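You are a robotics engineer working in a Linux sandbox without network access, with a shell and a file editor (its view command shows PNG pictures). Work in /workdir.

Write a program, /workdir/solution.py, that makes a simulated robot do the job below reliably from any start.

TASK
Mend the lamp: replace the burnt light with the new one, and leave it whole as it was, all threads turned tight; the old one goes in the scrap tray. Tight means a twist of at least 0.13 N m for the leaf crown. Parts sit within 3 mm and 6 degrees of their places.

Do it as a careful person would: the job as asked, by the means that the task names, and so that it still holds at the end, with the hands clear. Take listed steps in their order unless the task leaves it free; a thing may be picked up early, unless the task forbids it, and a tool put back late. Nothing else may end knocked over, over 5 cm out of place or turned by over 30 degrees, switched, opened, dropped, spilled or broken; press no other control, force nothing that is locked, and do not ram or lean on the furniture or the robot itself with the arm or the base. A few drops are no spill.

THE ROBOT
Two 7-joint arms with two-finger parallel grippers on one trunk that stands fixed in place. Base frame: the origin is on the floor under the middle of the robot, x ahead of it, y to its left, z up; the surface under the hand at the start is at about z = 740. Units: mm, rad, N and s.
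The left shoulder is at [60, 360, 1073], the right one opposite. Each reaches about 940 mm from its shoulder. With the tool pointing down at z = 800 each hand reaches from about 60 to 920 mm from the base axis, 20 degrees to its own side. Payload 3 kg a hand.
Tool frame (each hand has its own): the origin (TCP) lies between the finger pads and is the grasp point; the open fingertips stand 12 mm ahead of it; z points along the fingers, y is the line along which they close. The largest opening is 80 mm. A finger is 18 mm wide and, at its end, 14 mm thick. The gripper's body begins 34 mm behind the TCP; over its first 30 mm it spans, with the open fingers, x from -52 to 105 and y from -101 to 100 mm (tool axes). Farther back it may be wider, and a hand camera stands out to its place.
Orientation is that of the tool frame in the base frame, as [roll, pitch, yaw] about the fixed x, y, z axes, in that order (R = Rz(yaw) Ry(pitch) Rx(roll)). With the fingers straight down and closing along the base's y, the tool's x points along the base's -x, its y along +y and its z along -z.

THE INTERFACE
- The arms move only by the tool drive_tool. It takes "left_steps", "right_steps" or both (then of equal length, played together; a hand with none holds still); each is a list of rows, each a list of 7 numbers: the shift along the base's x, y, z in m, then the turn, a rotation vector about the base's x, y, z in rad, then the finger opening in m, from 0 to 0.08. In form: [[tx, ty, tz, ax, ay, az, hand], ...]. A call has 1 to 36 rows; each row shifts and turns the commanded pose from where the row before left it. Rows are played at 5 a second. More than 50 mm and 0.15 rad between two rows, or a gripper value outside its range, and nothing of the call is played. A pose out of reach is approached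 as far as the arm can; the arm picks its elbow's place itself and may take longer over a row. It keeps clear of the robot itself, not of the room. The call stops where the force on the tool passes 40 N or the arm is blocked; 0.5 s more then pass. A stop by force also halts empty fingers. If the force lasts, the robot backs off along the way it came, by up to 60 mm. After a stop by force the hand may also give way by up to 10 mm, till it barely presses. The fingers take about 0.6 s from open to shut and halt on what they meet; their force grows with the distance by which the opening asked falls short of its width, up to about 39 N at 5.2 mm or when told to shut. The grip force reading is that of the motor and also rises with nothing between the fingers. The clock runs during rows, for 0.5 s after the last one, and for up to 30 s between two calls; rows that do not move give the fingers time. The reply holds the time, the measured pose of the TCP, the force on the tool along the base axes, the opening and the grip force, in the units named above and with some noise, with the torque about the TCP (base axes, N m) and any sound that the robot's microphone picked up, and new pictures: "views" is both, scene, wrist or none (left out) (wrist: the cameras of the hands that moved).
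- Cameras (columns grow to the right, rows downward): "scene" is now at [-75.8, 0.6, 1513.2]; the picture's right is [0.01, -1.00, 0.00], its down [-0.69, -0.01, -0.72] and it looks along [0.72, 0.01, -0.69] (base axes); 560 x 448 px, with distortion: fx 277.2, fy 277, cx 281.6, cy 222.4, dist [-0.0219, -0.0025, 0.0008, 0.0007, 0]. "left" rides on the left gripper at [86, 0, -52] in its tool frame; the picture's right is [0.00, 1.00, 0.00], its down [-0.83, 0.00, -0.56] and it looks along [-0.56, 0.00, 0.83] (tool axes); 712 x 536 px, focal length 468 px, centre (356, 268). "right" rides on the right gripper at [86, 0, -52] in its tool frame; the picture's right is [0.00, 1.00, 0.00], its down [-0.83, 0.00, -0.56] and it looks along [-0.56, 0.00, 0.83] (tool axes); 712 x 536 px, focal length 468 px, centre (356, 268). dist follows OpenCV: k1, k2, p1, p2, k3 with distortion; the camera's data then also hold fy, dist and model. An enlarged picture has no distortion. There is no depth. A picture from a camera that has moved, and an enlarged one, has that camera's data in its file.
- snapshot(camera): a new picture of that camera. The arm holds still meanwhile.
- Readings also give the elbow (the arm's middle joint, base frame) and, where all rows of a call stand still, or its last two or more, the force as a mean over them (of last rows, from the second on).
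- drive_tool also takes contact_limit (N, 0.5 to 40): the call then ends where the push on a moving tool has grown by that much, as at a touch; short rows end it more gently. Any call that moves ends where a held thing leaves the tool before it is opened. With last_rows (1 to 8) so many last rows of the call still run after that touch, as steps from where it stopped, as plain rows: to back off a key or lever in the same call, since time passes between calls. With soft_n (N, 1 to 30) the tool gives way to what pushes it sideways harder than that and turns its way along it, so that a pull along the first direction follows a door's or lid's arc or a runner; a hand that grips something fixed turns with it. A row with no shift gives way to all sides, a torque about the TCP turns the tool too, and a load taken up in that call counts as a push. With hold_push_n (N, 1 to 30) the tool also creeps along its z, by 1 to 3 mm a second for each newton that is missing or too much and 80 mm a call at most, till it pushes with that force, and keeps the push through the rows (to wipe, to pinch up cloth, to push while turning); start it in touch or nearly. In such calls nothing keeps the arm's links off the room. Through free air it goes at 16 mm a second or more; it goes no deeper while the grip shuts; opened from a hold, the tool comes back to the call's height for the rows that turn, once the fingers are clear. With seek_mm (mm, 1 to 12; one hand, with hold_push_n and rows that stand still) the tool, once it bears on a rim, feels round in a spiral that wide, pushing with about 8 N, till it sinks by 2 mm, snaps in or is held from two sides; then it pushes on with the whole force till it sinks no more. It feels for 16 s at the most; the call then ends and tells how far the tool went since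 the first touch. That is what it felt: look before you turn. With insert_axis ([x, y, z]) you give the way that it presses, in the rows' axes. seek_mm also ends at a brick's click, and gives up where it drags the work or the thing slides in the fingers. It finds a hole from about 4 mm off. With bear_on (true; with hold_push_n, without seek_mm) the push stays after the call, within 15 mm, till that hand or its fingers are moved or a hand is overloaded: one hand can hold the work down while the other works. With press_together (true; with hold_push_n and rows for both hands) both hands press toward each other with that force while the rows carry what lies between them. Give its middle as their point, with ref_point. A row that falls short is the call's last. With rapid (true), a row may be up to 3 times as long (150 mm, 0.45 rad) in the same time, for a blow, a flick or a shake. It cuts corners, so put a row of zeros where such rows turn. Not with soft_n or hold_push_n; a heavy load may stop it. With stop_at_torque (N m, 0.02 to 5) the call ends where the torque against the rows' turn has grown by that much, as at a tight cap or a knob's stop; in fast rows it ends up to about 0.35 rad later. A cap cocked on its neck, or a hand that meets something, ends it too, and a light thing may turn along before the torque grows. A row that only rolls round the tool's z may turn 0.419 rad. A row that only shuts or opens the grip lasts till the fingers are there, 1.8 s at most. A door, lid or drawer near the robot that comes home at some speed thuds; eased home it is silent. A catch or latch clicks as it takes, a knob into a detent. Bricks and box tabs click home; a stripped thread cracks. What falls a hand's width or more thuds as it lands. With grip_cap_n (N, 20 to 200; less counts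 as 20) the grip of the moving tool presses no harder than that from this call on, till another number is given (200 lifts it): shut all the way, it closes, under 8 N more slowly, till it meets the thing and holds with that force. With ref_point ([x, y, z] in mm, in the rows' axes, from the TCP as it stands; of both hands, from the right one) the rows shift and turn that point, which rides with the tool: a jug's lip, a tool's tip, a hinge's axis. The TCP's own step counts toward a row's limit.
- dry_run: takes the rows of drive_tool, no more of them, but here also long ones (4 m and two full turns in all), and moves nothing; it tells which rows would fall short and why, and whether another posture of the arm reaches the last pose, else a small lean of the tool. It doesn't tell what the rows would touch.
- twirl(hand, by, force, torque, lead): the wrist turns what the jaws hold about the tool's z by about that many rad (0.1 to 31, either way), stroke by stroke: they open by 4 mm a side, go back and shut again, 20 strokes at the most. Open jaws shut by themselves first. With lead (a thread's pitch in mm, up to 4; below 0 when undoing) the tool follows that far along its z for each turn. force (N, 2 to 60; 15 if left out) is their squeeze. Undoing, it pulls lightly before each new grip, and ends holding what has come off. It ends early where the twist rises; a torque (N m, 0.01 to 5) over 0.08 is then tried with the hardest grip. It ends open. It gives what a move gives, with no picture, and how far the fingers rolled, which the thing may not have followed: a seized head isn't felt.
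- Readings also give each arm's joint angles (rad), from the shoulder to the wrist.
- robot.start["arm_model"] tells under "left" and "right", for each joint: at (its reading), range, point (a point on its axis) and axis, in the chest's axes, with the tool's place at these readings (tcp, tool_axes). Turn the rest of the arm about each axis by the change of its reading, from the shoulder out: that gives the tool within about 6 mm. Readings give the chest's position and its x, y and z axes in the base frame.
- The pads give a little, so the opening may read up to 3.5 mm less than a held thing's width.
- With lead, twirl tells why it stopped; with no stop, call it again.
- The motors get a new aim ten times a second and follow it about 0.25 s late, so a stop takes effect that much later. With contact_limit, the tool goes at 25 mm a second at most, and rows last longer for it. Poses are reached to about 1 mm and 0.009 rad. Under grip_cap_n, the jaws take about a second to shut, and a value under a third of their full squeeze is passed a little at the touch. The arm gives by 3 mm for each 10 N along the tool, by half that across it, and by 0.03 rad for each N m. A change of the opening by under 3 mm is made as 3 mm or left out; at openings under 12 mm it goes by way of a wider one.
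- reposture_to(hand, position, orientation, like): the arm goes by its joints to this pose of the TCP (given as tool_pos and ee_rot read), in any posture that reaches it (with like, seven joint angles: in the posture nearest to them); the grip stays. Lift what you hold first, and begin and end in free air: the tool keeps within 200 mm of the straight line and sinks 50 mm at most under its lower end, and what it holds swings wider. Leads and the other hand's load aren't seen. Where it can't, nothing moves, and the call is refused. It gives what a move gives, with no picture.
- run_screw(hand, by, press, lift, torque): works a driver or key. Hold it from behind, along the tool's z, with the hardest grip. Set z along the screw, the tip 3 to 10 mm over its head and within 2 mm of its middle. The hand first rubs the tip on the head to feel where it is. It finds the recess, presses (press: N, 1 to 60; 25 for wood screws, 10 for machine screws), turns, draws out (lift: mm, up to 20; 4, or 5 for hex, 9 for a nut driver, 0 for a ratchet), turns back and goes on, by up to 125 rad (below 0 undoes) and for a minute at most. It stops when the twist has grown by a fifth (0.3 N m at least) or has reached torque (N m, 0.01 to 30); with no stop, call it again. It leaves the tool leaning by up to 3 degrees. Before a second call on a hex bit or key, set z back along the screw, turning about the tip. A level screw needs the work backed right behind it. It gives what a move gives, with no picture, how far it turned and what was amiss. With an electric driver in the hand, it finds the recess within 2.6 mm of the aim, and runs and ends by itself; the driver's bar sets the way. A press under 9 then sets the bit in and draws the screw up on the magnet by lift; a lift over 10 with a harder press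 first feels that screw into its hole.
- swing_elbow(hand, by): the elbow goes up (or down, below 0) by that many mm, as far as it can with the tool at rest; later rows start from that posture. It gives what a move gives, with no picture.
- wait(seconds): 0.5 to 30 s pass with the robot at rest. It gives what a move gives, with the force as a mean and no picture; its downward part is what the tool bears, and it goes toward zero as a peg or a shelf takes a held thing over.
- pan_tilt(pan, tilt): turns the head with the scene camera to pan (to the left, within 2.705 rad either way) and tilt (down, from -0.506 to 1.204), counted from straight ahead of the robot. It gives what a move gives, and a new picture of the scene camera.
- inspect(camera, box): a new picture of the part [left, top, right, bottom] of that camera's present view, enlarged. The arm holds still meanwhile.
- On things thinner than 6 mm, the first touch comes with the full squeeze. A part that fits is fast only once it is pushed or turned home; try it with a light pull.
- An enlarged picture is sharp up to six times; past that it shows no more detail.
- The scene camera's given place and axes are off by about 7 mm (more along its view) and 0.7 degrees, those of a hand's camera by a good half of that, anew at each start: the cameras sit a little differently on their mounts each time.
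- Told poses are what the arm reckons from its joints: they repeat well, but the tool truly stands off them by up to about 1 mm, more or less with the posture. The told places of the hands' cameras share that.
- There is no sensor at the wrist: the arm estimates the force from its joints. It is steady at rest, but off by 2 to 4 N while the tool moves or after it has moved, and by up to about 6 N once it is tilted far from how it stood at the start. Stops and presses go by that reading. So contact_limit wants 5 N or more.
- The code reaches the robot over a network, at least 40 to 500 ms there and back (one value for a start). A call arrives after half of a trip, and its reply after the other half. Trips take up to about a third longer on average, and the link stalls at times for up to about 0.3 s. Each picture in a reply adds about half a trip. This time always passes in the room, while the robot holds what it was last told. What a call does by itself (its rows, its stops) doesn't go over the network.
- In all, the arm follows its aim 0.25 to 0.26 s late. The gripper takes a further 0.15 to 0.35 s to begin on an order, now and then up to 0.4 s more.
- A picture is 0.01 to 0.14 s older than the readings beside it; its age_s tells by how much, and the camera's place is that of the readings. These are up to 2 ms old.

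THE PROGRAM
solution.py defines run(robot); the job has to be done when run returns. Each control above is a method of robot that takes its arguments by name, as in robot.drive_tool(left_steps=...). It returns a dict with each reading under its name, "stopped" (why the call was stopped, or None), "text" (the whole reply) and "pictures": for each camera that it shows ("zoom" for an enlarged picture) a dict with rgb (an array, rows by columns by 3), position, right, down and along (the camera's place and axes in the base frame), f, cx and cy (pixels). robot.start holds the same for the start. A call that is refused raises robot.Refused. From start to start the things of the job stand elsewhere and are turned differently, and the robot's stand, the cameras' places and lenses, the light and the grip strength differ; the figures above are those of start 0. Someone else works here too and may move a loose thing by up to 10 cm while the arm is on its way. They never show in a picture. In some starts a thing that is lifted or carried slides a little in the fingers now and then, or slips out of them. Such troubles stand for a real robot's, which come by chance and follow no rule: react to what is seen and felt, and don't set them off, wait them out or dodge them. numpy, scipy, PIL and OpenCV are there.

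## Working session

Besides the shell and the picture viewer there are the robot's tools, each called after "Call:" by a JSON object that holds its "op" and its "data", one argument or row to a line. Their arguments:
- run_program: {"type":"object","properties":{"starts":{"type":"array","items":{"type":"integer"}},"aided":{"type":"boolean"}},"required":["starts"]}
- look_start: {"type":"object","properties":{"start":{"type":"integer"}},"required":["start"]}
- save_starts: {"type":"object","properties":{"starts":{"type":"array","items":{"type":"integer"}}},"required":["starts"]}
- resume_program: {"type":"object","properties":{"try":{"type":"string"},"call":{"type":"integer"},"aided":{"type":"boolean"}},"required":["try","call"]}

Start 0 reads:
clock: 0.0
left_tool_pos: [441.8, 263.7, 1130.6]
left_ee_rot: [-3.141, 0.0, 3.142]
left_wrist_force: [-0.1, 0.0, 0.1]
left_moment: [0.0, 0.0, 0.01]
left_finger_gap: 80.0
left_grip_force: 0.0
left_joint angles: [0.096, -0.52, 0.129, 2.428, 0.068, 1.23, 0.187]
left_elbow: [-27.0, 358.0, 1387.9]
right_tool_pos: [561.0, -97.2, 1126.1]
right_ee_rot: [3.141, 0.0, 3.142]
right_wrist_force: [-0.1, 0.1, 0.0]
right_moment: [-0.02, -0.01, 0.0]
right_finger_gap: 80.0
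right_grip_force: 0.2
right_joint angles: [0.405, 0.019, 0.079, 1.901, -0.002, 1.22, 0.485]
right_elbow: [139.1, -318.9, 1387.1]
chest position: [-0.1, 0.0, 1073.0]
chest axes: [[1.0, 0.0, 0.0], [0.0, 1.0, 0.0], [0.0, 0.0, 1.0]]
head pan, tilt: [0.007, 0.764]
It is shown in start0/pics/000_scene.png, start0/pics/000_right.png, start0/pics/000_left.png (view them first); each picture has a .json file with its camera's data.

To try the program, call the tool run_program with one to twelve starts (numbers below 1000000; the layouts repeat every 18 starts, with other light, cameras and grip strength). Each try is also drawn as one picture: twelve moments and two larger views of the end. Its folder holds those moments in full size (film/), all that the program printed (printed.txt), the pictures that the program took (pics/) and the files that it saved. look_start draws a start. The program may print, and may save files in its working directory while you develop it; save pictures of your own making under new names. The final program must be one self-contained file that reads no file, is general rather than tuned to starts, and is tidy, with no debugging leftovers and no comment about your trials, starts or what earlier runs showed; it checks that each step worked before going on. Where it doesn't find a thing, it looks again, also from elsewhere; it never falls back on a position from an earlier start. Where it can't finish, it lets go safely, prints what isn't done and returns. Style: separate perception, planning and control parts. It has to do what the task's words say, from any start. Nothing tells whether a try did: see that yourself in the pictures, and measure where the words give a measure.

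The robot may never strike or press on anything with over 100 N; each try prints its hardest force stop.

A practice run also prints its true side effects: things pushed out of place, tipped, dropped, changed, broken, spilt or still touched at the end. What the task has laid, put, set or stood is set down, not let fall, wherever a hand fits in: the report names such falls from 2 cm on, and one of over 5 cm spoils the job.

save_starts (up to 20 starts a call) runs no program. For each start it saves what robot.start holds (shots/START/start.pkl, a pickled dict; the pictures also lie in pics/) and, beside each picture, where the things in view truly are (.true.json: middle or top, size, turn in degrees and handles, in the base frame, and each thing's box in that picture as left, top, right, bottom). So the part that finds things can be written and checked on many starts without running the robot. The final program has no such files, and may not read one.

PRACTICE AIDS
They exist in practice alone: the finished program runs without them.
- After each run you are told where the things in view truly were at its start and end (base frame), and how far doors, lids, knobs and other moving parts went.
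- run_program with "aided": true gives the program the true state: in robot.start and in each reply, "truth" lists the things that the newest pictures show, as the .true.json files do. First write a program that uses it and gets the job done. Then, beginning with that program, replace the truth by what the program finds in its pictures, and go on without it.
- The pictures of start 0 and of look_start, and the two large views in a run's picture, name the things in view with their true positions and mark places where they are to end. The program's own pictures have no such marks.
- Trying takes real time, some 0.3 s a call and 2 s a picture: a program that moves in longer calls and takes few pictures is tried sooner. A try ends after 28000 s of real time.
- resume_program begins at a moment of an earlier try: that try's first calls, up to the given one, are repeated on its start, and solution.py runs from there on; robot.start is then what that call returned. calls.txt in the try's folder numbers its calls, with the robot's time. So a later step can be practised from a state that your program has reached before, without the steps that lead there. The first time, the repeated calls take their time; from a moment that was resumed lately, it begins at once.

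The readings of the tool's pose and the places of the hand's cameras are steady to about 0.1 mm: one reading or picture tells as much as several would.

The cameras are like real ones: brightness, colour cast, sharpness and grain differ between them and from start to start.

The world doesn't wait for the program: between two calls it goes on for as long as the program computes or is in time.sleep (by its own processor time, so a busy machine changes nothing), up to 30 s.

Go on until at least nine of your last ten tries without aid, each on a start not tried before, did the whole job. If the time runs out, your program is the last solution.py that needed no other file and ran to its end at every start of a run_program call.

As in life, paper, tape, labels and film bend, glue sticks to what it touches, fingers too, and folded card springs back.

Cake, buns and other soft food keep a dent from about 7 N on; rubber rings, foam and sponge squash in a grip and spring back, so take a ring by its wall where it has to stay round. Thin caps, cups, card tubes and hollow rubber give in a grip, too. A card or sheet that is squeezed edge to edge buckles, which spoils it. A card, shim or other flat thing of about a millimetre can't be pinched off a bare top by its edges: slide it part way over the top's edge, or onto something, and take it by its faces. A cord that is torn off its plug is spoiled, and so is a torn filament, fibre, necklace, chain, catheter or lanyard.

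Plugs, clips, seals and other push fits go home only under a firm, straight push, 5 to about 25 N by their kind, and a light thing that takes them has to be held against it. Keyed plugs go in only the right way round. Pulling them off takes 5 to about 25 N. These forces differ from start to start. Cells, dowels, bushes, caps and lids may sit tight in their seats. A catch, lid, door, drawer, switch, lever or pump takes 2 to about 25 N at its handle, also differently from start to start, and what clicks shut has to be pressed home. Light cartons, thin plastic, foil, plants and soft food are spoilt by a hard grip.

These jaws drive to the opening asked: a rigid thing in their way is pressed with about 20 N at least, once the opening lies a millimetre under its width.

```bash
cd /workdir && ls -laR . | head -50 && cat start0/pics/*.json
```

```text
.:
total 16
drwxr-xr-x  4 agent agent 4096 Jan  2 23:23 .
drwxr-xr-x 22 root  root  4096 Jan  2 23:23 ..
drwxr-xr-x  2 agent agent 4096 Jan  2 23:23 pics
drwxr-xr-x  3 agent agent 4096 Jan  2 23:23 start0

./pics:
total 8
drwxr-xr-x 2 agent agent 4096 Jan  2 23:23 .
drwxr-xr-x 4 agent agent 4096 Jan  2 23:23 ..

./start0:
total 12
drwxr-xr-x 3 agent agent 4096 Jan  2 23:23 .
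drwxr-xr-x 4 agent agent 4096 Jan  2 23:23 ..
drwxr-xr-x 2 agent agent 4096 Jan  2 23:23 pics

./start0/pics:
total 1396
drwxr-xr-x 2 agent agent   4096 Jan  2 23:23 .
drwxr-xr-x 3 agent agent   4096 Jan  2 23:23 ..
-rw-r--r-- 1 agent agent    193 Jan  1  1970 000_left.json
-rw-r--r-- 1 agent agent 538912 Jan  1  1970 000_left.png
-rw-r--r-- 1 agent agent    194 Jan  1  1970 000_right.json
-rw-r--r-- 1 agent agent 506132 Jan  1  1970 000_right.png
-rw-r--r-- 1 agent agent    270 Jan  1  1970 000_scene.json
-rw-r--r-- 1 agent agent 359118 Jan  1  1970 000_scene.png
{"position": [355.3, 263.7, 1183.6], "right": [0.0006, 1.0, -0.001], "down": [0.8273, 0.0001, 0.5618], "along": [0.5618, -0.0011, -0.8273], "f": 467.7, "cx": 356.0, "cy": 268.0, "age_s": 0.022}{"position": [475.0, -96.9, 1177.8], "right": [0.001, 1.0, -0.0013], "down": [0.8272, -0.0001, 0.5619], "along": [0.5619, -0.0016, -0.8272], "f": 467.7, "cx": 356.0, "cy": 268.0, "age_s": 0.033}{"position": [-75.8, 0.6, 1513.2], "right": [0.0074, -1.0, 0.0], "down": [-0.6916, -0.0051, -0.7222], "along": [0.7222, 0.0053, -0.6917], "f": 277.2, "cx": 281.6, "cy": 222.4, "fy": 277.0, "dist": [-0.0219, -0.0025, 0.0008, 0.0007, 0], "model": "radial", "age_s": 0.031}
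```

View /workdir/start0/pics/000_scene.png

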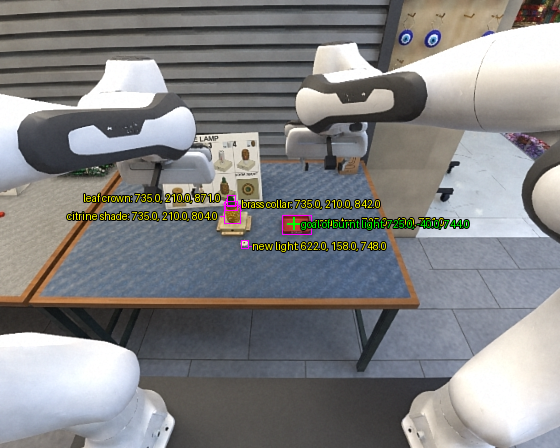

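View /workdir/start0/pics/000_right.png

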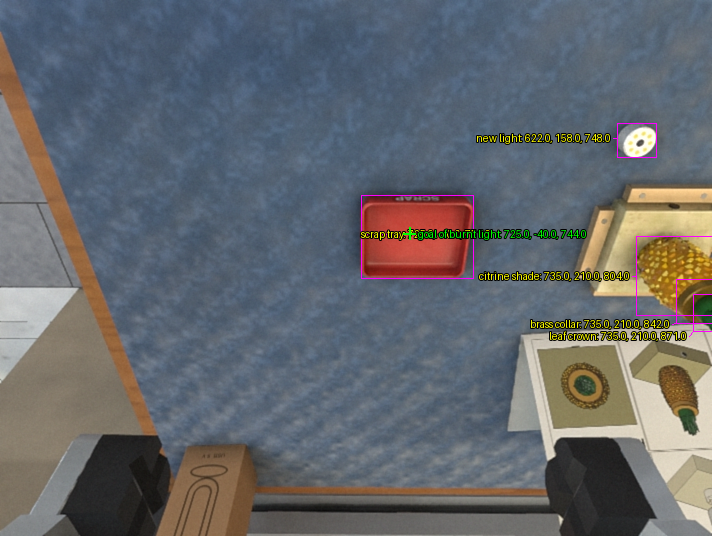

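View /workdir/start0/pics/000_left.png

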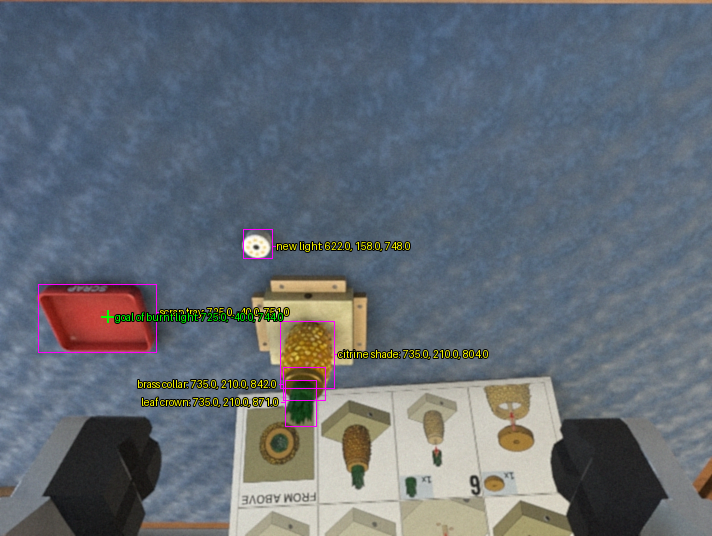

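Call:
{"op": "save_starts", "data": {
  "starts": [0,1,2,3,4,5,6,7,8,9,10,11,12,13,14,15,16,17]
}}

```text
shots/0: start.pkl, pics/000_scene.true.json, pics/000_right.true.json, pics/000_left.true.json
shots/1: start.pkl, pics/000_scene.true.json, pics/000_right.true.json, pics/000_left.true.json
shots/2: start.pkl, pics/000_scene.true.json, pics/000_right.true.json, pics/000_left.true.json
shots/3: start.pkl, pics/000_scene.true.json, pics/000_right.true.json, pics/000_left.true.json
shots/4: start.pkl, pics/000_scene.true.json, pics/000_right.true.json, pics/000_left.true.json
shots/5: start.pkl, pics/000_scene.true.json, pics/000_right.true.json, pics/000_left.true.json
shots/6: start.pkl, pics/000_scene.true.json, pics/000_right.true.json, pics/000_left.true.json
shots/7: start.pkl, pics/000_scene.true.json, pics/000_right.true.json, pics/000_left.true.json
shots/8: start.pkl, pics/000_scene.true.json, pics/000_right.true.json, pics/000_left.true.json
shots/9: start.pkl, pics/000_scene.true.json, pics/000_right.true.json, pics/000_left.true.json
shots/10: start.pkl, pics/000_scene.true.json, pics/000_right.true.json, pics/000_left.true.json
shots/11: start.pkl, pics/000_scene.true.json, pics/000_right.true.json, pics/000_left.true.json
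shots/12: start.pkl, pics/000_scene.true.json, pics/000_right.true.json, pics/000_left.true.json
shots/13: start.pkl, pics/000_scene.true.json, pics/000_right.true.json, pics/000_left.true.json
shots/14: start.pkl, pics/000_scene.true.json, pics/000_right.true.json, pics/000_left.true.json
shots/15: start.pkl, pics/000_scene.true.json, pics/000_right.true.json, pics/000_left.true.json
shots/16: start.pkl, pics/000_scene.true.json, pics/000_right.true.json, pics/000_left.true.json
shots/17: start.pkl, pics/000_scene.true.json, pics/000_right.true.json, pics/000_left.true.json
```

```bash
cd /workdir && ls -R shots | head -40; nproc; free -g; python3 -c "import cv2, scipy, numpy; print(cv2.__version__, scipy.__version__, numpy.__version__)"; pip list 2>/dev/null | head -50
```

```text
shots:
0
1
10
11
12
13
14
15
16
17
2
3
4
5
6
7
8
9

shots/0:
pics
start.pkl

shots/0/pics:
000_left.json
000_left.png
000_left.true.json
000_right.json
000_right.png
000_right.true.json
000_scene.json
000_scene.png
000_scene.true.json

shots/1:
pics
start.pkl

shots/1/pics:
2
               total        used        free      shared  buff/cache   available
Mem:               3           0           3           0           0           3
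Swap:              0           0           0
4.12.0 1.16.1 2.3.5
```

```bash
cd /workdir && cat shots/0/pics/000_scene.true.json; echo; cat shots/0/pics/000_left.true.json; echo; python3 -c "
import pickle
d=pickle.load(open('shots/0/start.pkl','rb'))
for k,v in d.items():
    if k!='pictures': print(k,':',v)
for k,v in d['pictures'].items():
    print(k,{a:(b if a!='rgb' else b.shape) for a,b in v.items()})
"; python3 --version; python3 -c "import torch" ; python3 -c "import sklearn"; python3 -c "import matplotlib"; which gcc
```

```text
{"time_s": 0.0, "things": [{"name": "citrine shade", "centre": [735.0, 210.0, 804.0], "size": [56.0, 54.0, 72.0], "yaw": -90.0, "tilt": 0, "foot_top_z": [768.0, 840.0], "box": [224, 205, 240, 223]}, {"name": "brass collar", "centre": [735.0, 210.0, 842.0], "size": [43.0, 42.0, 14.0], "yaw": -90.0, "tilt": 0, "foot_top_z": [835.0, 849.0], "box": [225, 201, 237, 210]}, {"name": "new light", "centre": [622.0, 158.0, 748.0], "size": [28.0, 28.0, 15.0], "yaw": 0.0, "tilt": 0, "foot_top_z": [740.0, 755.0], "box": [241, 240, 248, 248]}, {"name": "leaf crown", "centre": [735.0, 210.0, 871.0], "size": [28.0, 28.0, 45.0], "yaw": -90.0, "tilt": 0, "foot_top_z": [849.0, 894.0], "box": [227, 195, 235, 206]}, {"name": "scrap tray", "top": [725.0, -40.0, 744.0], "size": [104.0, 84.0], "yaw": -90.0}, {"name": "scrap tray", "centre": [725.0, -40.0, 751.0], "size": [110.0, 90.0, 22.0], "yaw": -90.0, "tilt": 0, "foot_top_z": [740.0, 762.0], "box": [282, 215, 311, 234]}]}
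{"time_s": 0.0, "things": [{"name": "citrine shade", "centre": [735.0, 210.0, 804.0], "size": [56.0, 54.0, 72.0], "yaw": -90.0, "tilt": 0, "foot_top_z": [768.0, 840.0], "box": [280, 321, 334, 388]}, {"name": "brass collar", "centre": [735.0, 210.0, 842.0], "size": [43.0, 42.0, 14.0], "yaw": -90.0, "tilt": 0, "foot_top_z": [835.0, 849.0], "box": [283, 367, 325, 400]}, {"name": "new light", "centre": [622.0, 158.0, 748.0], "size": [28.0, 28.0, 15.0], "yaw": 0.0, "tilt": 0, "foot_top_z": [740.0, 755.0], "box": [243, 229, 272, 258]}, {"name": "leaf crown", "centre": [735.0, 210.0, 871.0], "size": [28.0, 28.0, 45.0], "yaw": -90.0, "tilt": 0, "foot_top_z": [849.0, 894.0], "box": [285, 380, 316, 426]}, {"name": "scrap tray", "top": [725.0, -40.0, 744.0], "size": [104.0, 84.0], "yaw": -90.0}, {"name": "scrap tray", "centre": [725.0, -40.0, 751.0], "size": [110.0, 90.0, 22.0], "yaw": -90.0, "tilt": 0, "foot_top_z": [740.0, 762.0], "box": [38, 284, 156, 352]}]}
stopped : None
text : clock: 0.0
left_tool_pos: [441.8, 263.7, 1130.6]
left_ee_rot: [-3.141, 0.0, 3.142]
left_wrist_force: [-0.1, 0.0, 0.1]
left_moment: [0.0, 0.0, 0.01]
left_finger_gap: 80.0
left_grip_force: 0.0
left_joint angles: [0.096, -0.52, 0.129, 2.428, 0.068, 1.23, 0.187]
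left_elbow: [-27.0, 358.0, 1387.9]
right_tool_pos: [561.0, -97.2, 1126.1]
right_ee_rot: [3.141, 0.0, 3.142]
right_wrist_force: [-0.1, 0.1, 0.0]
right_moment: [-0.02, -0.01, 0.0]
right_finger_gap: 80.0
right_grip_force: 0.2
right_joint angles: [0.405, 0.019, 0.079, 1.901, -0.002, 1.22, 0.485]
right_elbow: [139.1, -318.9, 1387.1]
chest position: [-0.1, 0.0, 1073.0]
chest axes: [[1.0, 0.0, 0.0], [0.0, 1.0, 0.0], [0.0, 0.0, 1.0]]
head pan, tilt: [0.007, 0.764]
clock : 0.0
left_tool_pos : [441.8, 263.7, 1130.6]
left_ee_rot : [-3.141, 0.0, 3.142]
left_wrist_force : [-0.1, 0.0, 0.1]
left_moment : [0.0, 0.0, 0.01]
left_finger_gap : 80.0
left_grip_force : 0.0
left_joint angles : [0.096, -0.52, 0.129, 2.428, 0.068, 1.23, 0.187]
left_elbow : [-27.0, 358.0, 1387.9]
right_tool_pos : [561.0, -97.2, 1126.1]
right_ee_rot : [3.141, 0.0, 3.142]
right_wrist_force : [-0.1, 0.1, 0.0]
right_moment : [-0.02, -0.01, 0.0]
right_finger_gap : 80.0
right_grip_force : 0.2
right_joint angles : [0.405, 0.019, 0.079, 1.901, -0.002, 1.22, 0.485]
right_elbow : [139.1, -318.9, 1387.1]
chest position : [-0.1, 0.0, 1073.0]
chest axes : [[1.0, 0.0, 0.0], [0.0, 1.0, 0.0], [0.0, 0.0, 1.0]]
head pan, tilt : [0.007, 0.764]
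arm_model : {'left': {'at': [0.09687, -0.51958, 0.12933, 2.42723, 0.06807, 1.23098, 0.18692], 'range': [[-2.86234, 2.86234], [-1.72788, 1.72788], [-2.86234, 2.86234], [0.10472, 3.03687], [-2.86234, 2.86234], [-0.57596, 3.12414], [-3.64774, 2.07694]], 'point': [[60.0, 360.0, 0.0], [60.0, 360.0, 0.0], [-96.2, 375.2, 274.3], [-26.5, 357.7, 314.9], [355.2, 280.0, 264.5], [355.2, 280.0, 264.5], [441.6, 263.6, 157.5]], 'axis': [[0.0, 0.0, -1.0], [0.0967, 0.9953, 0.0], [0.4942, -0.048, -0.868], [0.2073, 0.9762, 0.064], [-0.9265, 0.1749, 0.3333], [0.1855, 0.9827, 0.0], [-0.0001, 0.0, 1.0]], 'slides': [False, False, False, False, False, False, False], 'tcp': [441.7, 263.6, 57.5], 'tool_axes': [[-1.0, -0.0003, -0.0001], [-0.0003, 1.0, 0.0], [0.0001, 0.0, -1.0]]}, 'right': {'at': [0.40527, 0.02007, 0.07854, 1.90084, -0.00209, 1.22051, 0.4845], 'range': [[-2.86234, 2.86234], [-1.72788, 1.72788], [-2.86234, 2.86234], [0.10472, 3.03687], [-2.86234, 2.86234], [-0.57596, 3.12414], [-3.64774, 2.07694]], 'point': [[60.0, -360.0, 0.0], [60.0, -360.0, 0.0], [65.8, -357.5, 315.9], [138.8, -319.1, 314.3], [483.2, -138.1, 260.1], [483.2, -138.1, 260.1], [561.1, -97.2, 153.1]], 'axis': [[0.0, 0.0, 1.0], [-0.3943, 0.919, 0.0], [0.0184, 0.0079, 0.9998], [-0.4651, 0.8853, 0.0016], [0.8313, 0.4374, -0.3429], [-0.4657, 0.8849, -0.0003], [0.0004, -0.0002, -1.0]], 'slides': [False, False, False, False, False, False, False], 'tcp': [561.1, -97.2, 53.1], 'tool_axes': [[-1.0, 0.0001, -0.0004], [0.0001, 1.0, -0.0002], [0.0004, -0.0002, -1.0]]}}
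scene {'position': array([-7.5800e+01,  6.0000e-01,  1.5132e+03]), 'right': array([ 0.0074, -1.    ,  0.    ]), 'down': array([-0.6916, -0.0051, -0.7222]), 'along': array([ 0.7222,  0.0053, -0.6917]), 'f': 277.2, 'cx': 281.6, 'cy': 222.4, 'fy': 277.0, 'dist': array([-0.0219, -0.0025,  0.0008,  0.0007,  0.    ]), 'model': 'radial', 'age_s': 0.031, 'rgb': (448, 560, 3)}
right {'position': array([ 475. ,  -96.9, 1177.8]), 'right': array([ 0.001 ,  1.    , -0.0013]), 'down': array([ 8.272e-01, -1.000e-04,  5.619e-01]), 'along': array([ 0.5619, -0.0016, -0.8272]), 'f': 467.7, 'cx': 356.0, 'cy': 268.0, 'age_s': 0.033, 'rgb': (536, 712, 3)}
left {'position': array([ 355.3,  263.7, 1183.6]), 'right': array([ 6.e-04,  1.e+00, -1.e-03]), 'down': array([8.273e-01, 1.000e-04, 5.618e-01]), 'along': array([ 0.5618, -0.0011, -0.8273]), 'f': 467.7, 'cx': 356.0, 'cy': 268.0, 'age_s': 0.022, 'rgb': (536, 712, 3)}
Python 3.13.15Traceback (most recent call last):
  File "<string>", line 1, in <module>
    import torch
ModuleNotFoundError: No module named 'torch'
Traceback (most recent call last):
  File "<string>", line 1, in <module>
    import sklearn
ModuleNotFoundError: No module named 'sklearn'
Traceback (most recent call last):
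  File "<string>", line 1, in <module>
    import matplotlib
ModuleNotFoundError: No module named 'matplotlib'
which: no gcc in (/usr/local/sbin:/usr/local/bin:/usr/sbin:/usr/bin:/sbin:/bin)
```

```bash
cd /workdir && python3 -c "
import pickle, json
import numpy as np, cv2
ims=[]
for s in range(18):
    d=pickle.load(open(f'shots/{s}/start.pkl','rb'))
    t={}
    for c in ['scene','left','right']:
        j=json.load(open(f'shots/{s}/pics/000_{c}.true.json'))
        for o in (j if isinstance(j,list) else j['things']):
            t[o['name']]=o
    print(s,d['left_tool_pos'],d['right_tool_pos'],d['chest position'],d['pictures']['scene']['position'])
    for k,o in t.items(): print('    ',{a:b for a,b in o.items() if a!='box'})
    ims.append(d['pictures']['scene']['rgb'])
for i in range(2):
    g=np.vstack([np.hstack(ims[i*9+r*3:i*9+r*3+3]) for r in range(3)])
    cv2.imwrite(f'pics/scenes{i}.png',g[...,::-1])
"
```

```text
0 [441.8, 263.7, 1130.6] [561.0, -97.2, 1126.1] [-0.1, 0.0, 1073.0] [-7.5800e+01  6.0000e-01  1.5132e+03]
     {'name': 'citrine shade', 'centre': [735.0, 210.0, 804.0], 'size': [56.0, 54.0, 72.0], 'yaw': -90.0, 'tilt': 0, 'foot_top_z': [768.0, 840.0]}
     {'name': 'brass collar', 'centre': [735.0, 210.0, 842.0], 'size': [43.0, 42.0, 14.0], 'yaw': -90.0, 'tilt': 0, 'foot_top_z': [835.0, 849.0]}
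     {'name': 'new light', 'centre': [622.0, 158.0, 748.0], 'size': [28.0, 28.0, 15.0], 'yaw': 0.0, 'tilt': 0, 'foot_top_z': [740.0, 755.0]}
     {'name': 'leaf crown', 'centre': [735.0, 210.0, 871.0], 'size': [28.0, 28.0, 45.0], 'yaw': -90.0, 'tilt': 0, 'foot_top_z': [849.0, 894.0]}
     {'name': 'scrap tray', 'centre': [725.0, -40.0, 751.0], 'size': [110.0, 90.0, 22.0], 'yaw': -90.0, 'tilt': 0, 'foot_top_z': [740.0, 762.0]}
1 [619.7, 244.5, 1047.2] [548.9, -272.7, 1055.6] [0.0, 0.1, 1073.0] [ -79.3  -18.5 1510.7]
     {'name': 'citrine shade', 'centre': [635.0, 10.0, 804.0], 'size': [56.0, 54.0, 72.0], 'yaw': -90.0, 'tilt': 0, 'foot_top_z': [768.0, 840.0]}
     {'name': 'brass collar', 'centre': [635.0, 10.0, 842.0], 'size': [43.0, 42.0, 14.0], 'yaw': -90.0, 'tilt': 0, 'foot_top_z': [835.0, 849.0]}
     {'name': 'new light', 'centre': [669.0, -133.0, 748.0], 'size': [28.0, 28.0, 15.0], 'yaw': 95.0, 'tilt': 0, 'foot_top_z': [740.0, 755.0]}
     {'name': 'leaf crown', 'centre': [635.0, 10.0, 871.0], 'size': [28.0, 28.0, 45.0], 'yaw': -90.0, 'tilt': 0, 'foot_top_z': [849.0, 894.0]}
     {'name': 'scrap tray', 'centre': [625.0, -240.0, 751.0], 'size': [110.0, 90.0, 22.0], 'yaw': -90.0, 'tilt': 0, 'foot_top_z': [740.0, 762.0]}
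     {'name': 'marble lamp foot', 'centre': [635.0, 10.0, 800.0], 'size': [100.0, 100.0, 119.0], 'yaw': -90.0, 'tilt': 0, 'foot_top_z': [740.0, 859.0]}
2 [489.6, 213.8, 1077.2] [615.3, -270.6, 1067.8] [0.1, -0.2, 1072.7] [ -72.1  -29.4 1532.3]
     {'name': 'citrine shade', 'centre': [685.0, 110.0, 804.0], 'size': [56.0, 54.0, 72.0], 'yaw': -90.0, 'tilt': 0, 'foot_top_z': [768.0, 840.0]}
     {'name': 'brass collar', 'centre': [685.0, 110.0, 842.0], 'size': [43.0, 42.0, 14.0], 'yaw': -90.0, 'tilt': 0, 'foot_top_z': [835.0, 849.0]}
     {'name': 'new light', 'centre': [752.0, -86.0, 748.0], 'size': [28.0, 28.0, 15.0], 'yaw': 58.0, 'tilt': 0, 'foot_top_z': [740.0, 755.0]}
     {'name': 'leaf crown', 'centre': [685.0, 110.0, 871.0], 'size': [28.0, 28.0, 45.0], 'yaw': -90.0, 'tilt': 0, 'foot_top_z': [849.0, 894.0]}
     {'name': 'scrap tray', 'centre': [644.0, -128.0, 751.0], 'size': [110.0, 90.0, 22.0], 'yaw': 126.0, 'tilt': 0, 'foot_top_z': [740.0, 762.0]}
     {'name': 'marble lamp foot', 'centre': [685.0, 110.0, 800.0], 'size': [100.0, 100.0, 119.0], 'yaw': -90.0, 'tilt': 0, 'foot_top_z': [740.0, 859.0]}
3 [628.0, 250.0, 1129.8] [479.8, -242.6, 1098.6] [-0.0, 0.2, 1073.0] [ -76.8  -17.2 1514. ]
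     {'name': 'citrine shade', 'centre': [785.0, 10.0, 804.0], 'size': [56.0, 54.0, 72.0], 'yaw': -90.0, 'tilt': 0, 'foot_top_z': [768.0, 840.0]}
     {'name': 'brass collar', 'centre': [785.0, 10.0, 842.0], 'size': [43.0, 42.0, 14.0], 'yaw': -90.0, 'tilt': 0, 'foot_top_z': [835.0, 849.0]}
     {'name': 'new light', 'centre': [649.0, -51.0, 748.0], 'size': [28.0, 28.0, 15.0], 'yaw': 151.0, 'tilt': 0, 'foot_top_z': [740.0, 755.0]}
     {'name': 'leaf crown', 'centre': [785.0, 10.0, 871.0], 'size': [28.0, 28.0, 45.0], 'yaw': -90.0, 'tilt': 0, 'foot_top_z': [849.0, 894.0]}
     {'name': 'scrap tray', 'top': [761.0, -230.0, 744.0], 'size': [104.0, 84.0], 'yaw': -56.0}
4 [516.4, 385.4, 1112.3] [664.1, -117.0, 1077.3] [0.1, -0.1, 1072.9] [ -75.3   -1.9 1514. ]
     {'name': 'citrine shade', 'centre': [785.0, 160.0, 804.0], 'size': [56.0, 54.0, 72.0], 'yaw': -90.0, 'tilt': 0, 'foot_top_z': [768.0, 840.0]}
     {'name': 'brass collar', 'centre': [785.0, 160.0, 842.0], 'size': [43.0, 42.0, 14.0], 'yaw': -90.0, 'tilt': 0, 'foot_top_z': [835.0, 849.0]}
     {'name': 'new light', 'centre': [645.0, 48.0, 748.0], 'size': [28.0, 28.0, 15.0], 'yaw': 108.0, 'tilt': 0, 'foot_top_z': [740.0, 755.0]}
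     {'name': 'leaf crown', 'centre': [785.0, 160.0, 871.0], 'size': [28.0, 28.0, 45.0], 'yaw': -90.0, 'tilt': 0, 'foot_top_z': [849.0, 894.0]}
     {'name': 'scrap tray', 'centre': [775.0, -90.0, 751.0], 'size': [110.0, 90.0, 22.0], 'yaw': -90.0, 'tilt': 0, 'foot_top_z': [740.0, 762.0]}
     {'name': 'marble lamp foot', 'centre': [785.0, 160.0, 800.0], 'size': [100.0, 100.0, 119.0], 'yaw': -90.0, 'tilt': 0, 'foot_top_z': [740.0, 859.0]}
5 [478.6, 296.8, 1108.6] [593.9, -184.0, 1124.8] [0.1, 0.0, 1073.0] [ -66.3   12.1 1538.9]
     {'name': 'citrine shade', 'centre': [735.0, 110.0, 804.0], 'size': [56.0, 54.0, 72.0], 'yaw': -90.0, 'tilt': 0, 'foot_top_z': [768.0, 840.0]}
     {'name': 'brass collar', 'centre': [735.0, 110.0, 842.0], 'size': [43.0, 42.0, 14.0], 'yaw': -90.0, 'tilt': 0, 'foot_top_z': [835.0, 849.0]}
     {'name': 'new light', 'centre': [754.0, -18.0, 748.0], 'size': [28.0, 28.0, 15.0], 'yaw': 24.0, 'tilt': 0, 'foot_top_z': [740.0, 755.0]}
     {'name': 'leaf crown', 'centre': [735.0, 110.0, 871.0], 'size': [28.0, 28.0, 45.0], 'yaw': -90.0, 'tilt': 0, 'foot_top_z': [849.0, 894.0]}
     {'name': 'scrap tray', 'centre': [725.0, -140.0, 751.0], 'size': [110.0, 90.0, 22.0], 'yaw': -90.0, 'tilt': 0, 'foot_top_z': [740.0, 762.0]}
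6 [469.3, 310.6, 1115.0] [580.8, -168.7, 1099.5] [0.0, 0.1, 1072.9] [ -84.3   12.1 1501.7]
     {'name': 'citrine shade', 'centre': [635.0, 160.0, 804.0], 'size': [56.0, 54.0, 72.0], 'yaw': -90.0, 'tilt': 0, 'foot_top_z': [768.0, 840.0]}
     {'name': 'brass collar', 'centre': [635.0, 160.0, 842.0], 'size': [43.0, 42.0, 14.0], 'yaw': -90.0, 'tilt': 0, 'foot_top_z': [835.0, 849.0]}
     {'name': 'new light', 'centre': [523.0, 114.0, 748.0], 'size': [28.0, 28.0, 15.0], 'yaw': 66.0, 'tilt': 0, 'foot_top_z': [740.0, 755.0]}
     {'name': 'leaf crown', 'centre': [635.0, 160.0, 871.0], 'size': [28.0, 28.0, 45.0], 'yaw': -90.0, 'tilt': 0, 'foot_top_z': [849.0, 894.0]}
     {'name': 'scrap tray', 'centre': [519.0, -16.0, 751.0], 'size': [110.0, 90.0, 22.0], 'yaw': -107.0, 'tilt': 0, 'foot_top_z': [740.0, 762.0]}
     {'name': 'marble lamp foot', 'centre': [635.0, 160.0, 800.0], 'size': [100.0, 100.0, 119.0], 'yaw': -90.0, 'tilt': 0, 'foot_top_z': [740.0, 859.0]}
7 [528.0, 213.7, 1050.6] [548.4, -249.0, 1134.3] [0.0, -0.3, 1073.0] [ -76.9    2.2 1511.4]
     {'name': 'citrine shade', 'centre': [685.0, 10.0, 804.0], 'size': [56.0, 54.0, 72.0], 'yaw': -90.0, 'tilt': 0, 'foot_top_z': [768.0, 840.0]}
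     {'name': 'brass collar', 'centre': [685.0, 10.0, 842.0], 'size': [43.0, 42.0, 14.0], 'yaw': -90.0, 'tilt': 0, 'foot_top_z': [835.0, 849.0]}
     {'name': 'new light', 'centre': [596.0, 124.0, 748.0], 'size': [28.0, 28.0, 15.0], 'yaw': -78.0, 'tilt': 0, 'foot_top_z': [740.0, 755.0]}
     {'name': 'leaf crown', 'centre': [685.0, 10.0, 871.0], 'size': [28.0, 28.0, 45.0], 'yaw': -90.0, 'tilt': 0, 'foot_top_z': [849.0, 894.0]}
     {'name': 'scrap tray', 'centre': [675.0, -240.0, 751.0], 'size': [110.0, 90.0, 22.0], 'yaw': -90.0, 'tilt': 0, 'foot_top_z': [740.0, 762.0]}
     {'name': 'marble lamp foot', 'centre': [685.0, 10.0, 800.0], 'size': [100.0, 100.0, 119.0], 'yaw': -90.0, 'tilt': 0, 'foot_top_z': [740.0, 859.0]}
8 [601.6, 339.6, 1034.5] [622.5, -118.6, 1089.0] [0.2, -0.1, 1072.9] [ -78.1    1.7 1509.3]
     {'name': 'citrine shade', 'centre': [635.0, 160.0, 804.0], 'size': [56.0, 54.0, 72.0], 'yaw': -90.0, 'tilt': 0, 'foot_top_z': [768.0, 840.0]}
     {'name': 'brass collar', 'centre': [635.0, 160.0, 842.0], 'size': [43.0, 42.0, 14.0], 'yaw': -90.0, 'tilt': 0, 'foot_top_z': [835.0, 849.0]}
     {'name': 'new light', 'centre': [675.0, 40.0, 748.0], 'size': [28.0, 28.0, 15.0], 'yaw': -130.0, 'tilt': 0, 'foot_top_z': [740.0, 755.0]}
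     {'name': 'leaf crown', 'centre': [635.0, 160.0, 871.0], 'size': [28.0, 28.0, 45.0], 'yaw': -90.0, 'tilt': 0, 'foot_top_z': [849.0, 894.0]}
     {'name': 'scrap tray', 'centre': [598.0, -68.0, 751.0], 'size': [110.0, 90.0, 22.0], 'yaw': 178.0, 'tilt': 0, 'foot_top_z': [740.0, 762.0]}
     {'name': 'marble lamp foot', 'centre': [635.0, 160.0, 800.0], 'size': [100.0, 100.0, 119.0], 'yaw': -90.0, 'tilt': 0, 'foot_top_z': [740.0, 859.0]}
     {'name': 'pineapple lamp leaflet', 'centre': [941.0, 173.0, 873.0], 'size': [420.0, 193.0, 265.0], 'yaw': -96.0, 'tilt': 0, 'foot_top_z': [740.0, 1005.0]}
9 [553.5, 256.3, 1137.2] [635.4, -156.0, 1074.6] [0.0, -0.1, 1072.9] [ -75.4    8.  1514.6]
     {'name': 'citrine shade', 'centre': [735.0, 110.0, 804.0], 'size': [56.0, 54.0, 72.0], 'yaw': -90.0, 'tilt': 0, 'foot_top_z': [768.0, 840.0]}
     {'name': 'brass collar', 'centre': [735.0, 110.0, 842.0], 'size': [43.0, 42.0, 14.0], 'yaw': -90.0, 'tilt': 0, 'foot_top_z': [835.0, 849.0]}
     {'name': 'new light', 'centre': [821.0, 6.0, 748.0], 'size': [28.0, 28.0, 15.0], 'yaw': -62.0, 'tilt': 0, 'foot_top_z': [740.0, 755.0]}
     {'name': 'leaf crown', 'centre': [735.0, 110.0, 871.0], 'size': [28.0, 28.0, 45.0], 'yaw': -90.0, 'tilt': 0, 'foot_top_z': [849.0, 894.0]}
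     {'name': 'scrap tray', 'centre': [704.0, -53.0, 751.0], 'size': [110.0, 90.0, 22.0], 'yaw': -88.0, 'tilt': 0, 'foot_top_z': [740.0, 762.0]}
     {'name': 'marble lamp foot', 'centre': [735.0, 110.0, 800.0], 'size': [100.0, 100.0, 119.0], 'yaw': -90.0, 'tilt': 0, 'foot_top_z': [740.0, 859.0]}
10 [515.5, 346.0, 1064.7] [504.1, -159.0, 1131.5] [0.1, 0.0, 1073.1] [ -74.3    4.5 1516.1]
     {'name': 'citrine shade', 'centre': [785.0, 160.0, 804.0], 'size': [56.0, 54.0, 72.0], 'yaw': -90.0, 'tilt': 0, 'foot_top_z': [768.0, 840.0]}
     {'name': 'brass collar', 'centre': [785.0, 160.0, 842.0], 'size': [43.0, 42.0, 14.0], 'yaw': -90.0, 'tilt': 0, 'foot_top_z': [835.0, 849.0]}
     {'name': 'new light', 'centre': [835.0, 42.0, 748.0], 'size': [28.0, 28.0, 15.0], 'yaw': -44.0, 'tilt': 0, 'foot_top_z': [740.0, 755.0]}
     {'name': 'leaf crown', 'centre': [785.0, 160.0, 871.0], 'size': [28.0, 28.0, 45.0], 'yaw': -90.0, 'tilt': 0, 'foot_top_z': [849.0, 894.0]}
     {'name': 'scrap tray', 'centre': [676.0, -25.0, 751.0], 'size': [110.0, 90.0, 22.0], 'yaw': -130.0, 'tilt': 0, 'foot_top_z': [740.0, 762.0]}
11 [538.0, 197.0, 1053.2] [509.0, -294.4, 1045.4] [-0.2, -0.1, 1073.0] [ -74.3   -7.5 1516.5]
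     {'name': 'citrine shade', 'centre': [785.0, 10.0, 804.0], 'size': [56.0, 54.0, 72.0], 'yaw': -90.0, 'tilt': 0, 'foot_top_z': [768.0, 840.0]}
     {'name': 'brass collar', 'centre': [785.0, 10.0, 842.0], 'size': [43.0, 42.0, 14.0], 'yaw': -90.0, 'tilt': 0, 'foot_top_z': [835.0, 849.0]}
     {'name': 'new light', 'centre': [654.0, -220.0, 748.0], 'size': [28.0, 28.0, 15.0], 'yaw': -146.0, 'tilt': 0, 'foot_top_z': [740.0, 755.0]}
     {'name': 'leaf crown', 'centre': [785.0, 10.0, 871.0], 'size': [28.0, 28.0, 45.0], 'yaw': -90.0, 'tilt': 0, 'foot_top_z': [849.0, 894.0]}
     {'name': 'scrap tray', 'top': [807.0, -127.0, 744.0], 'size': [104.0, 84.0], 'yaw': -109.0}
     {'name': 'marble lamp foot', 'centre': [785.0, 10.0, 800.0], 'size': [100.0, 100.0, 119.0], 'yaw': -90.0, 'tilt': 0, 'foot_top_z': [740.0, 859.0]}
12 [576.8, 269.4, 1050.7] [563.5, -198.2, 1080.4] [0.1, -0.1, 1073.1] [ -75.2   -5.2 1514.6]
     {'name': 'citrine shade', 'centre': [735.0, 60.0, 804.0], 'size': [56.0, 54.0, 72.0], 'yaw': -90.0, 'tilt': 0, 'foot_top_z': [768.0, 840.0]}
     {'name': 'brass collar', 'centre': [735.0, 60.0, 842.0], 'size': [43.0, 42.0, 14.0], 'yaw': -90.0, 'tilt': 0, 'foot_top_z': [835.0, 849.0]}
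     {'name': 'new light', 'centre': [714.0, -68.0, 748.0], 'size': [28.0, 28.0, 15.0], 'yaw': -120.0, 'tilt': 0, 'foot_top_z': [740.0, 755.0]}
     {'name': 'leaf crown', 'centre': [735.0, 60.0, 871.0], 'size': [28.0, 28.0, 45.0], 'yaw': -90.0, 'tilt': 0, 'foot_top_z': [849.0, 894.0]}
     {'name': 'scrap tray', 'centre': [669.0, -157.0, 751.0], 'size': [110.0, 90.0, 22.0], 'yaw': -1.0, 'tilt': 0, 'foot_top_z': [740.0, 762.0]}
     {'name': 'marble lamp foot', 'centre': [735.0, 60.0, 800.0], 'size': [100.0, 100.0, 119.0], 'yaw': -90.0, 'tilt': 0, 'foot_top_z': [740.0, 859.0]}
13 [454.7, 380.0, 1057.0] [519.0, -54.1, 1131.5] [-0.1, -0.0, 1073.1] [ -80.8   12.1 1506.4]
     {'name': 'citrine shade', 'centre': [635.0, 160.0, 804.0], 'size': [56.0, 54.0, 72.0], 'yaw': -90.0, 'tilt': 0, 'foot_top_z': [768.0, 840.0]}
     {'name': 'brass collar', 'centre': [635.0, 160.0, 842.0], 'size': [43.0, 42.0, 14.0], 'yaw': -90.0, 'tilt': 0, 'foot_top_z': [835.0, 849.0]}
     {'name': 'new light', 'centre': [687.0, 60.0, 748.0], 'size': [28.0, 28.0, 15.0], 'yaw': 112.0, 'tilt': 0, 'foot_top_z': [740.0, 755.0]}
     {'name': 'leaf crown', 'centre': [635.0, 160.0, 871.0], 'size': [28.0, 28.0, 45.0], 'yaw': -90.0, 'tilt': 0, 'foot_top_z': [849.0, 894.0]}
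     {'name': 'scrap tray', 'centre': [508.0, 22.0, 751.0], 'size': [110.0, 90.0, 22.0], 'yaw': 142.0, 'tilt': 0, 'foot_top_z': [740.0, 762.0]}
     {'name': 'marble lamp foot', 'centre': [635.0, 160.0, 800.0], 'size': [100.0, 100.0, 119.0], 'yaw': -90.0, 'tilt': 0, 'foot_top_z': [740.0, 859.0]}
14 [632.3, 212.5, 1079.4] [511.2, -166.1, 1085.9] [-0.0, -0.0, 1073.1] [ -78.6   -8.1 1509.1]
     {'name': 'citrine shade', 'centre': [785.0, 60.0, 804.0], 'size': [56.0, 54.0, 72.0], 'yaw': -90.0, 'tilt': 0, 'foot_top_z': [768.0, 840.0]}
     {'name': 'brass collar', 'centre': [785.0, 60.0, 842.0], 'size': [43.0, 42.0, 14.0], 'yaw': -90.0, 'tilt': 0, 'foot_top_z': [835.0, 849.0]}
     {'name': 'new light', 'centre': [659.0, -77.0, 748.0], 'size': [28.0, 28.0, 15.0], 'yaw': 96.0, 'tilt': 0, 'foot_top_z': [740.0, 755.0]}
     {'name': 'leaf crown', 'centre': [785.0, 60.0, 871.0], 'size': [28.0, 28.0, 45.0], 'yaw': -90.0, 'tilt': 0, 'foot_top_z': [849.0, 894.0]}
     {'name': 'scrap tray', 'centre': [775.0, -190.0, 751.0], 'size': [110.0, 90.0, 22.0], 'yaw': -90.0, 'tilt': 0, 'foot_top_z': [740.0, 762.0]}
     {'name': 'marble lamp foot', 'centre': [785.0, 60.0, 800.0], 'size': [100.0, 100.0, 119.0], 'yaw': -90.0, 'tilt': 0, 'foot_top_z': [740.0, 859.0]}
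15 [539.7, 289.8, 1051.4] [634.7, -117.3, 1081.9] [-0.1, 0.1, 1073.0] [ -75.    -2.  1514.7]
     {'name': 'citrine shade', 'centre': [785.0, 160.0, 804.0], 'size': [56.0, 54.0, 72.0], 'yaw': -90.0, 'tilt': 0, 'foot_top_z': [768.0, 840.0]}
     {'name': 'brass collar', 'centre': [785.0, 160.0, 842.0], 'size': [43.0, 42.0, 14.0], 'yaw': -90.0, 'tilt': 0, 'foot_top_z': [835.0, 849.0]}
     {'name': 'new light', 'centre': [656.0, 30.0, 748.0], 'size': [28.0, 28.0, 15.0], 'yaw': 108.0, 'tilt': 0, 'foot_top_z': [740.0, 755.0]}
     {'name': 'leaf crown', 'centre': [785.0, 160.0, 871.0], 'size': [28.0, 28.0, 45.0], 'yaw': -90.0, 'tilt': 0, 'foot_top_z': [849.0, 894.0]}
     {'name': 'scrap tray', 'centre': [824.0, -50.0, 751.0], 'size': [110.0, 90.0, 22.0], 'yaw': 124.0, 'tilt': 0, 'foot_top_z': [740.0, 762.0]}
     {'name': 'marble lamp foot', 'centre': [785.0, 160.0, 800.0], 'size': [100.0, 100.0, 119.0], 'yaw': -90.0, 'tilt': 0, 'foot_top_z': [740.0, 859.0]}
16 [612.9, 295.7, 1057.6] [487.9, -169.4, 1096.8] [0.0, 0.0, 1073.0] [ -74.2   -3.6 1516.3]
     {'name': 'citrine shade', 'centre': [785.0, 160.0, 804.0], 'size': [56.0, 54.0, 72.0], 'yaw': -90.0, 'tilt': 0, 'foot_top_z': [768.0, 840.0]}
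     {'name': 'brass collar', 'centre': [785.0, 160.0, 842.0], 'size': [43.0, 42.0, 14.0], 'yaw': -90.0, 'tilt': 0, 'foot_top_z': [835.0, 849.0]}
     {'name': 'new light', 'centre': [664.0, 30.0, 748.0], 'size': [28.0, 28.0, 15.0], 'yaw': -27.0, 'tilt': 0, 'foot_top_z': [740.0, 755.0]}
     {'name': 'leaf crown', 'centre': [785.0, 160.0, 871.0], 'size': [28.0, 28.0, 45.0], 'yaw': -90.0, 'tilt': 0, 'foot_top_z': [849.0, 894.0]}
     {'name': 'scrap tray', 'top': [775.0, -90.0, 744.0], 'size': [104.0, 84.0], 'yaw': -90.0}
     {'name': 'marble lamp foot', 'centre': [785.0, 160.0, 800.0], 'size': [100.0, 100.0, 119.0], 'yaw': -90.0, 'tilt': 0, 'foot_top_z': [740.0, 859.0]}
17 [551.8, 274.8, 1080.0] [611.7, -201.0, 1101.5] [0.1, -0.1, 1073.1] [-7.5000e+01 -2.0000e-01  1.5147e+03]
     {'name': 'citrine shade', 'centre': [685.0, 110.0, 804.0], 'size': [56.0, 54.0, 72.0], 'yaw': -90.0, 'tilt': 0, 'foot_top_z': [768.0, 840.0]}
     {'name': 'brass collar', 'centre': [685.0, 110.0, 842.0], 'size': [43.0, 42.0, 14.0], 'yaw': -90.0, 'tilt': 0, 'foot_top_z': [835.0, 849.0]}
     {'name': 'new light', 'centre': [667.0, -126.0, 748.0], 'size': [28.0, 28.0, 15.0], 'yaw': -78.0, 'tilt': 0, 'foot_top_z': [740.0, 755.0]}
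     {'name': 'leaf crown', 'centre': [685.0, 110.0, 871.0], 'size': [28.0, 28.0, 45.0], 'yaw': -90.0, 'tilt': 0, 'foot_top_z': [849.0, 894.0]}
     {'name': 'scrap tray', 'centre': [750.0, -18.0, 751.0], 'size': [110.0, 90.0, 22.0], 'yaw': -11.0, 'tilt': 0, 'foot_top_z': [740.0, 762.0]}
     {'name': 'marble lamp foot', 'centre': [685.0, 110.0, 800.0], 'size': [100.0, 100.0, 119.0], 'yaw': -90.0, 'tilt': 0, 'foot_top_z': [740.0, 859.0]}
```

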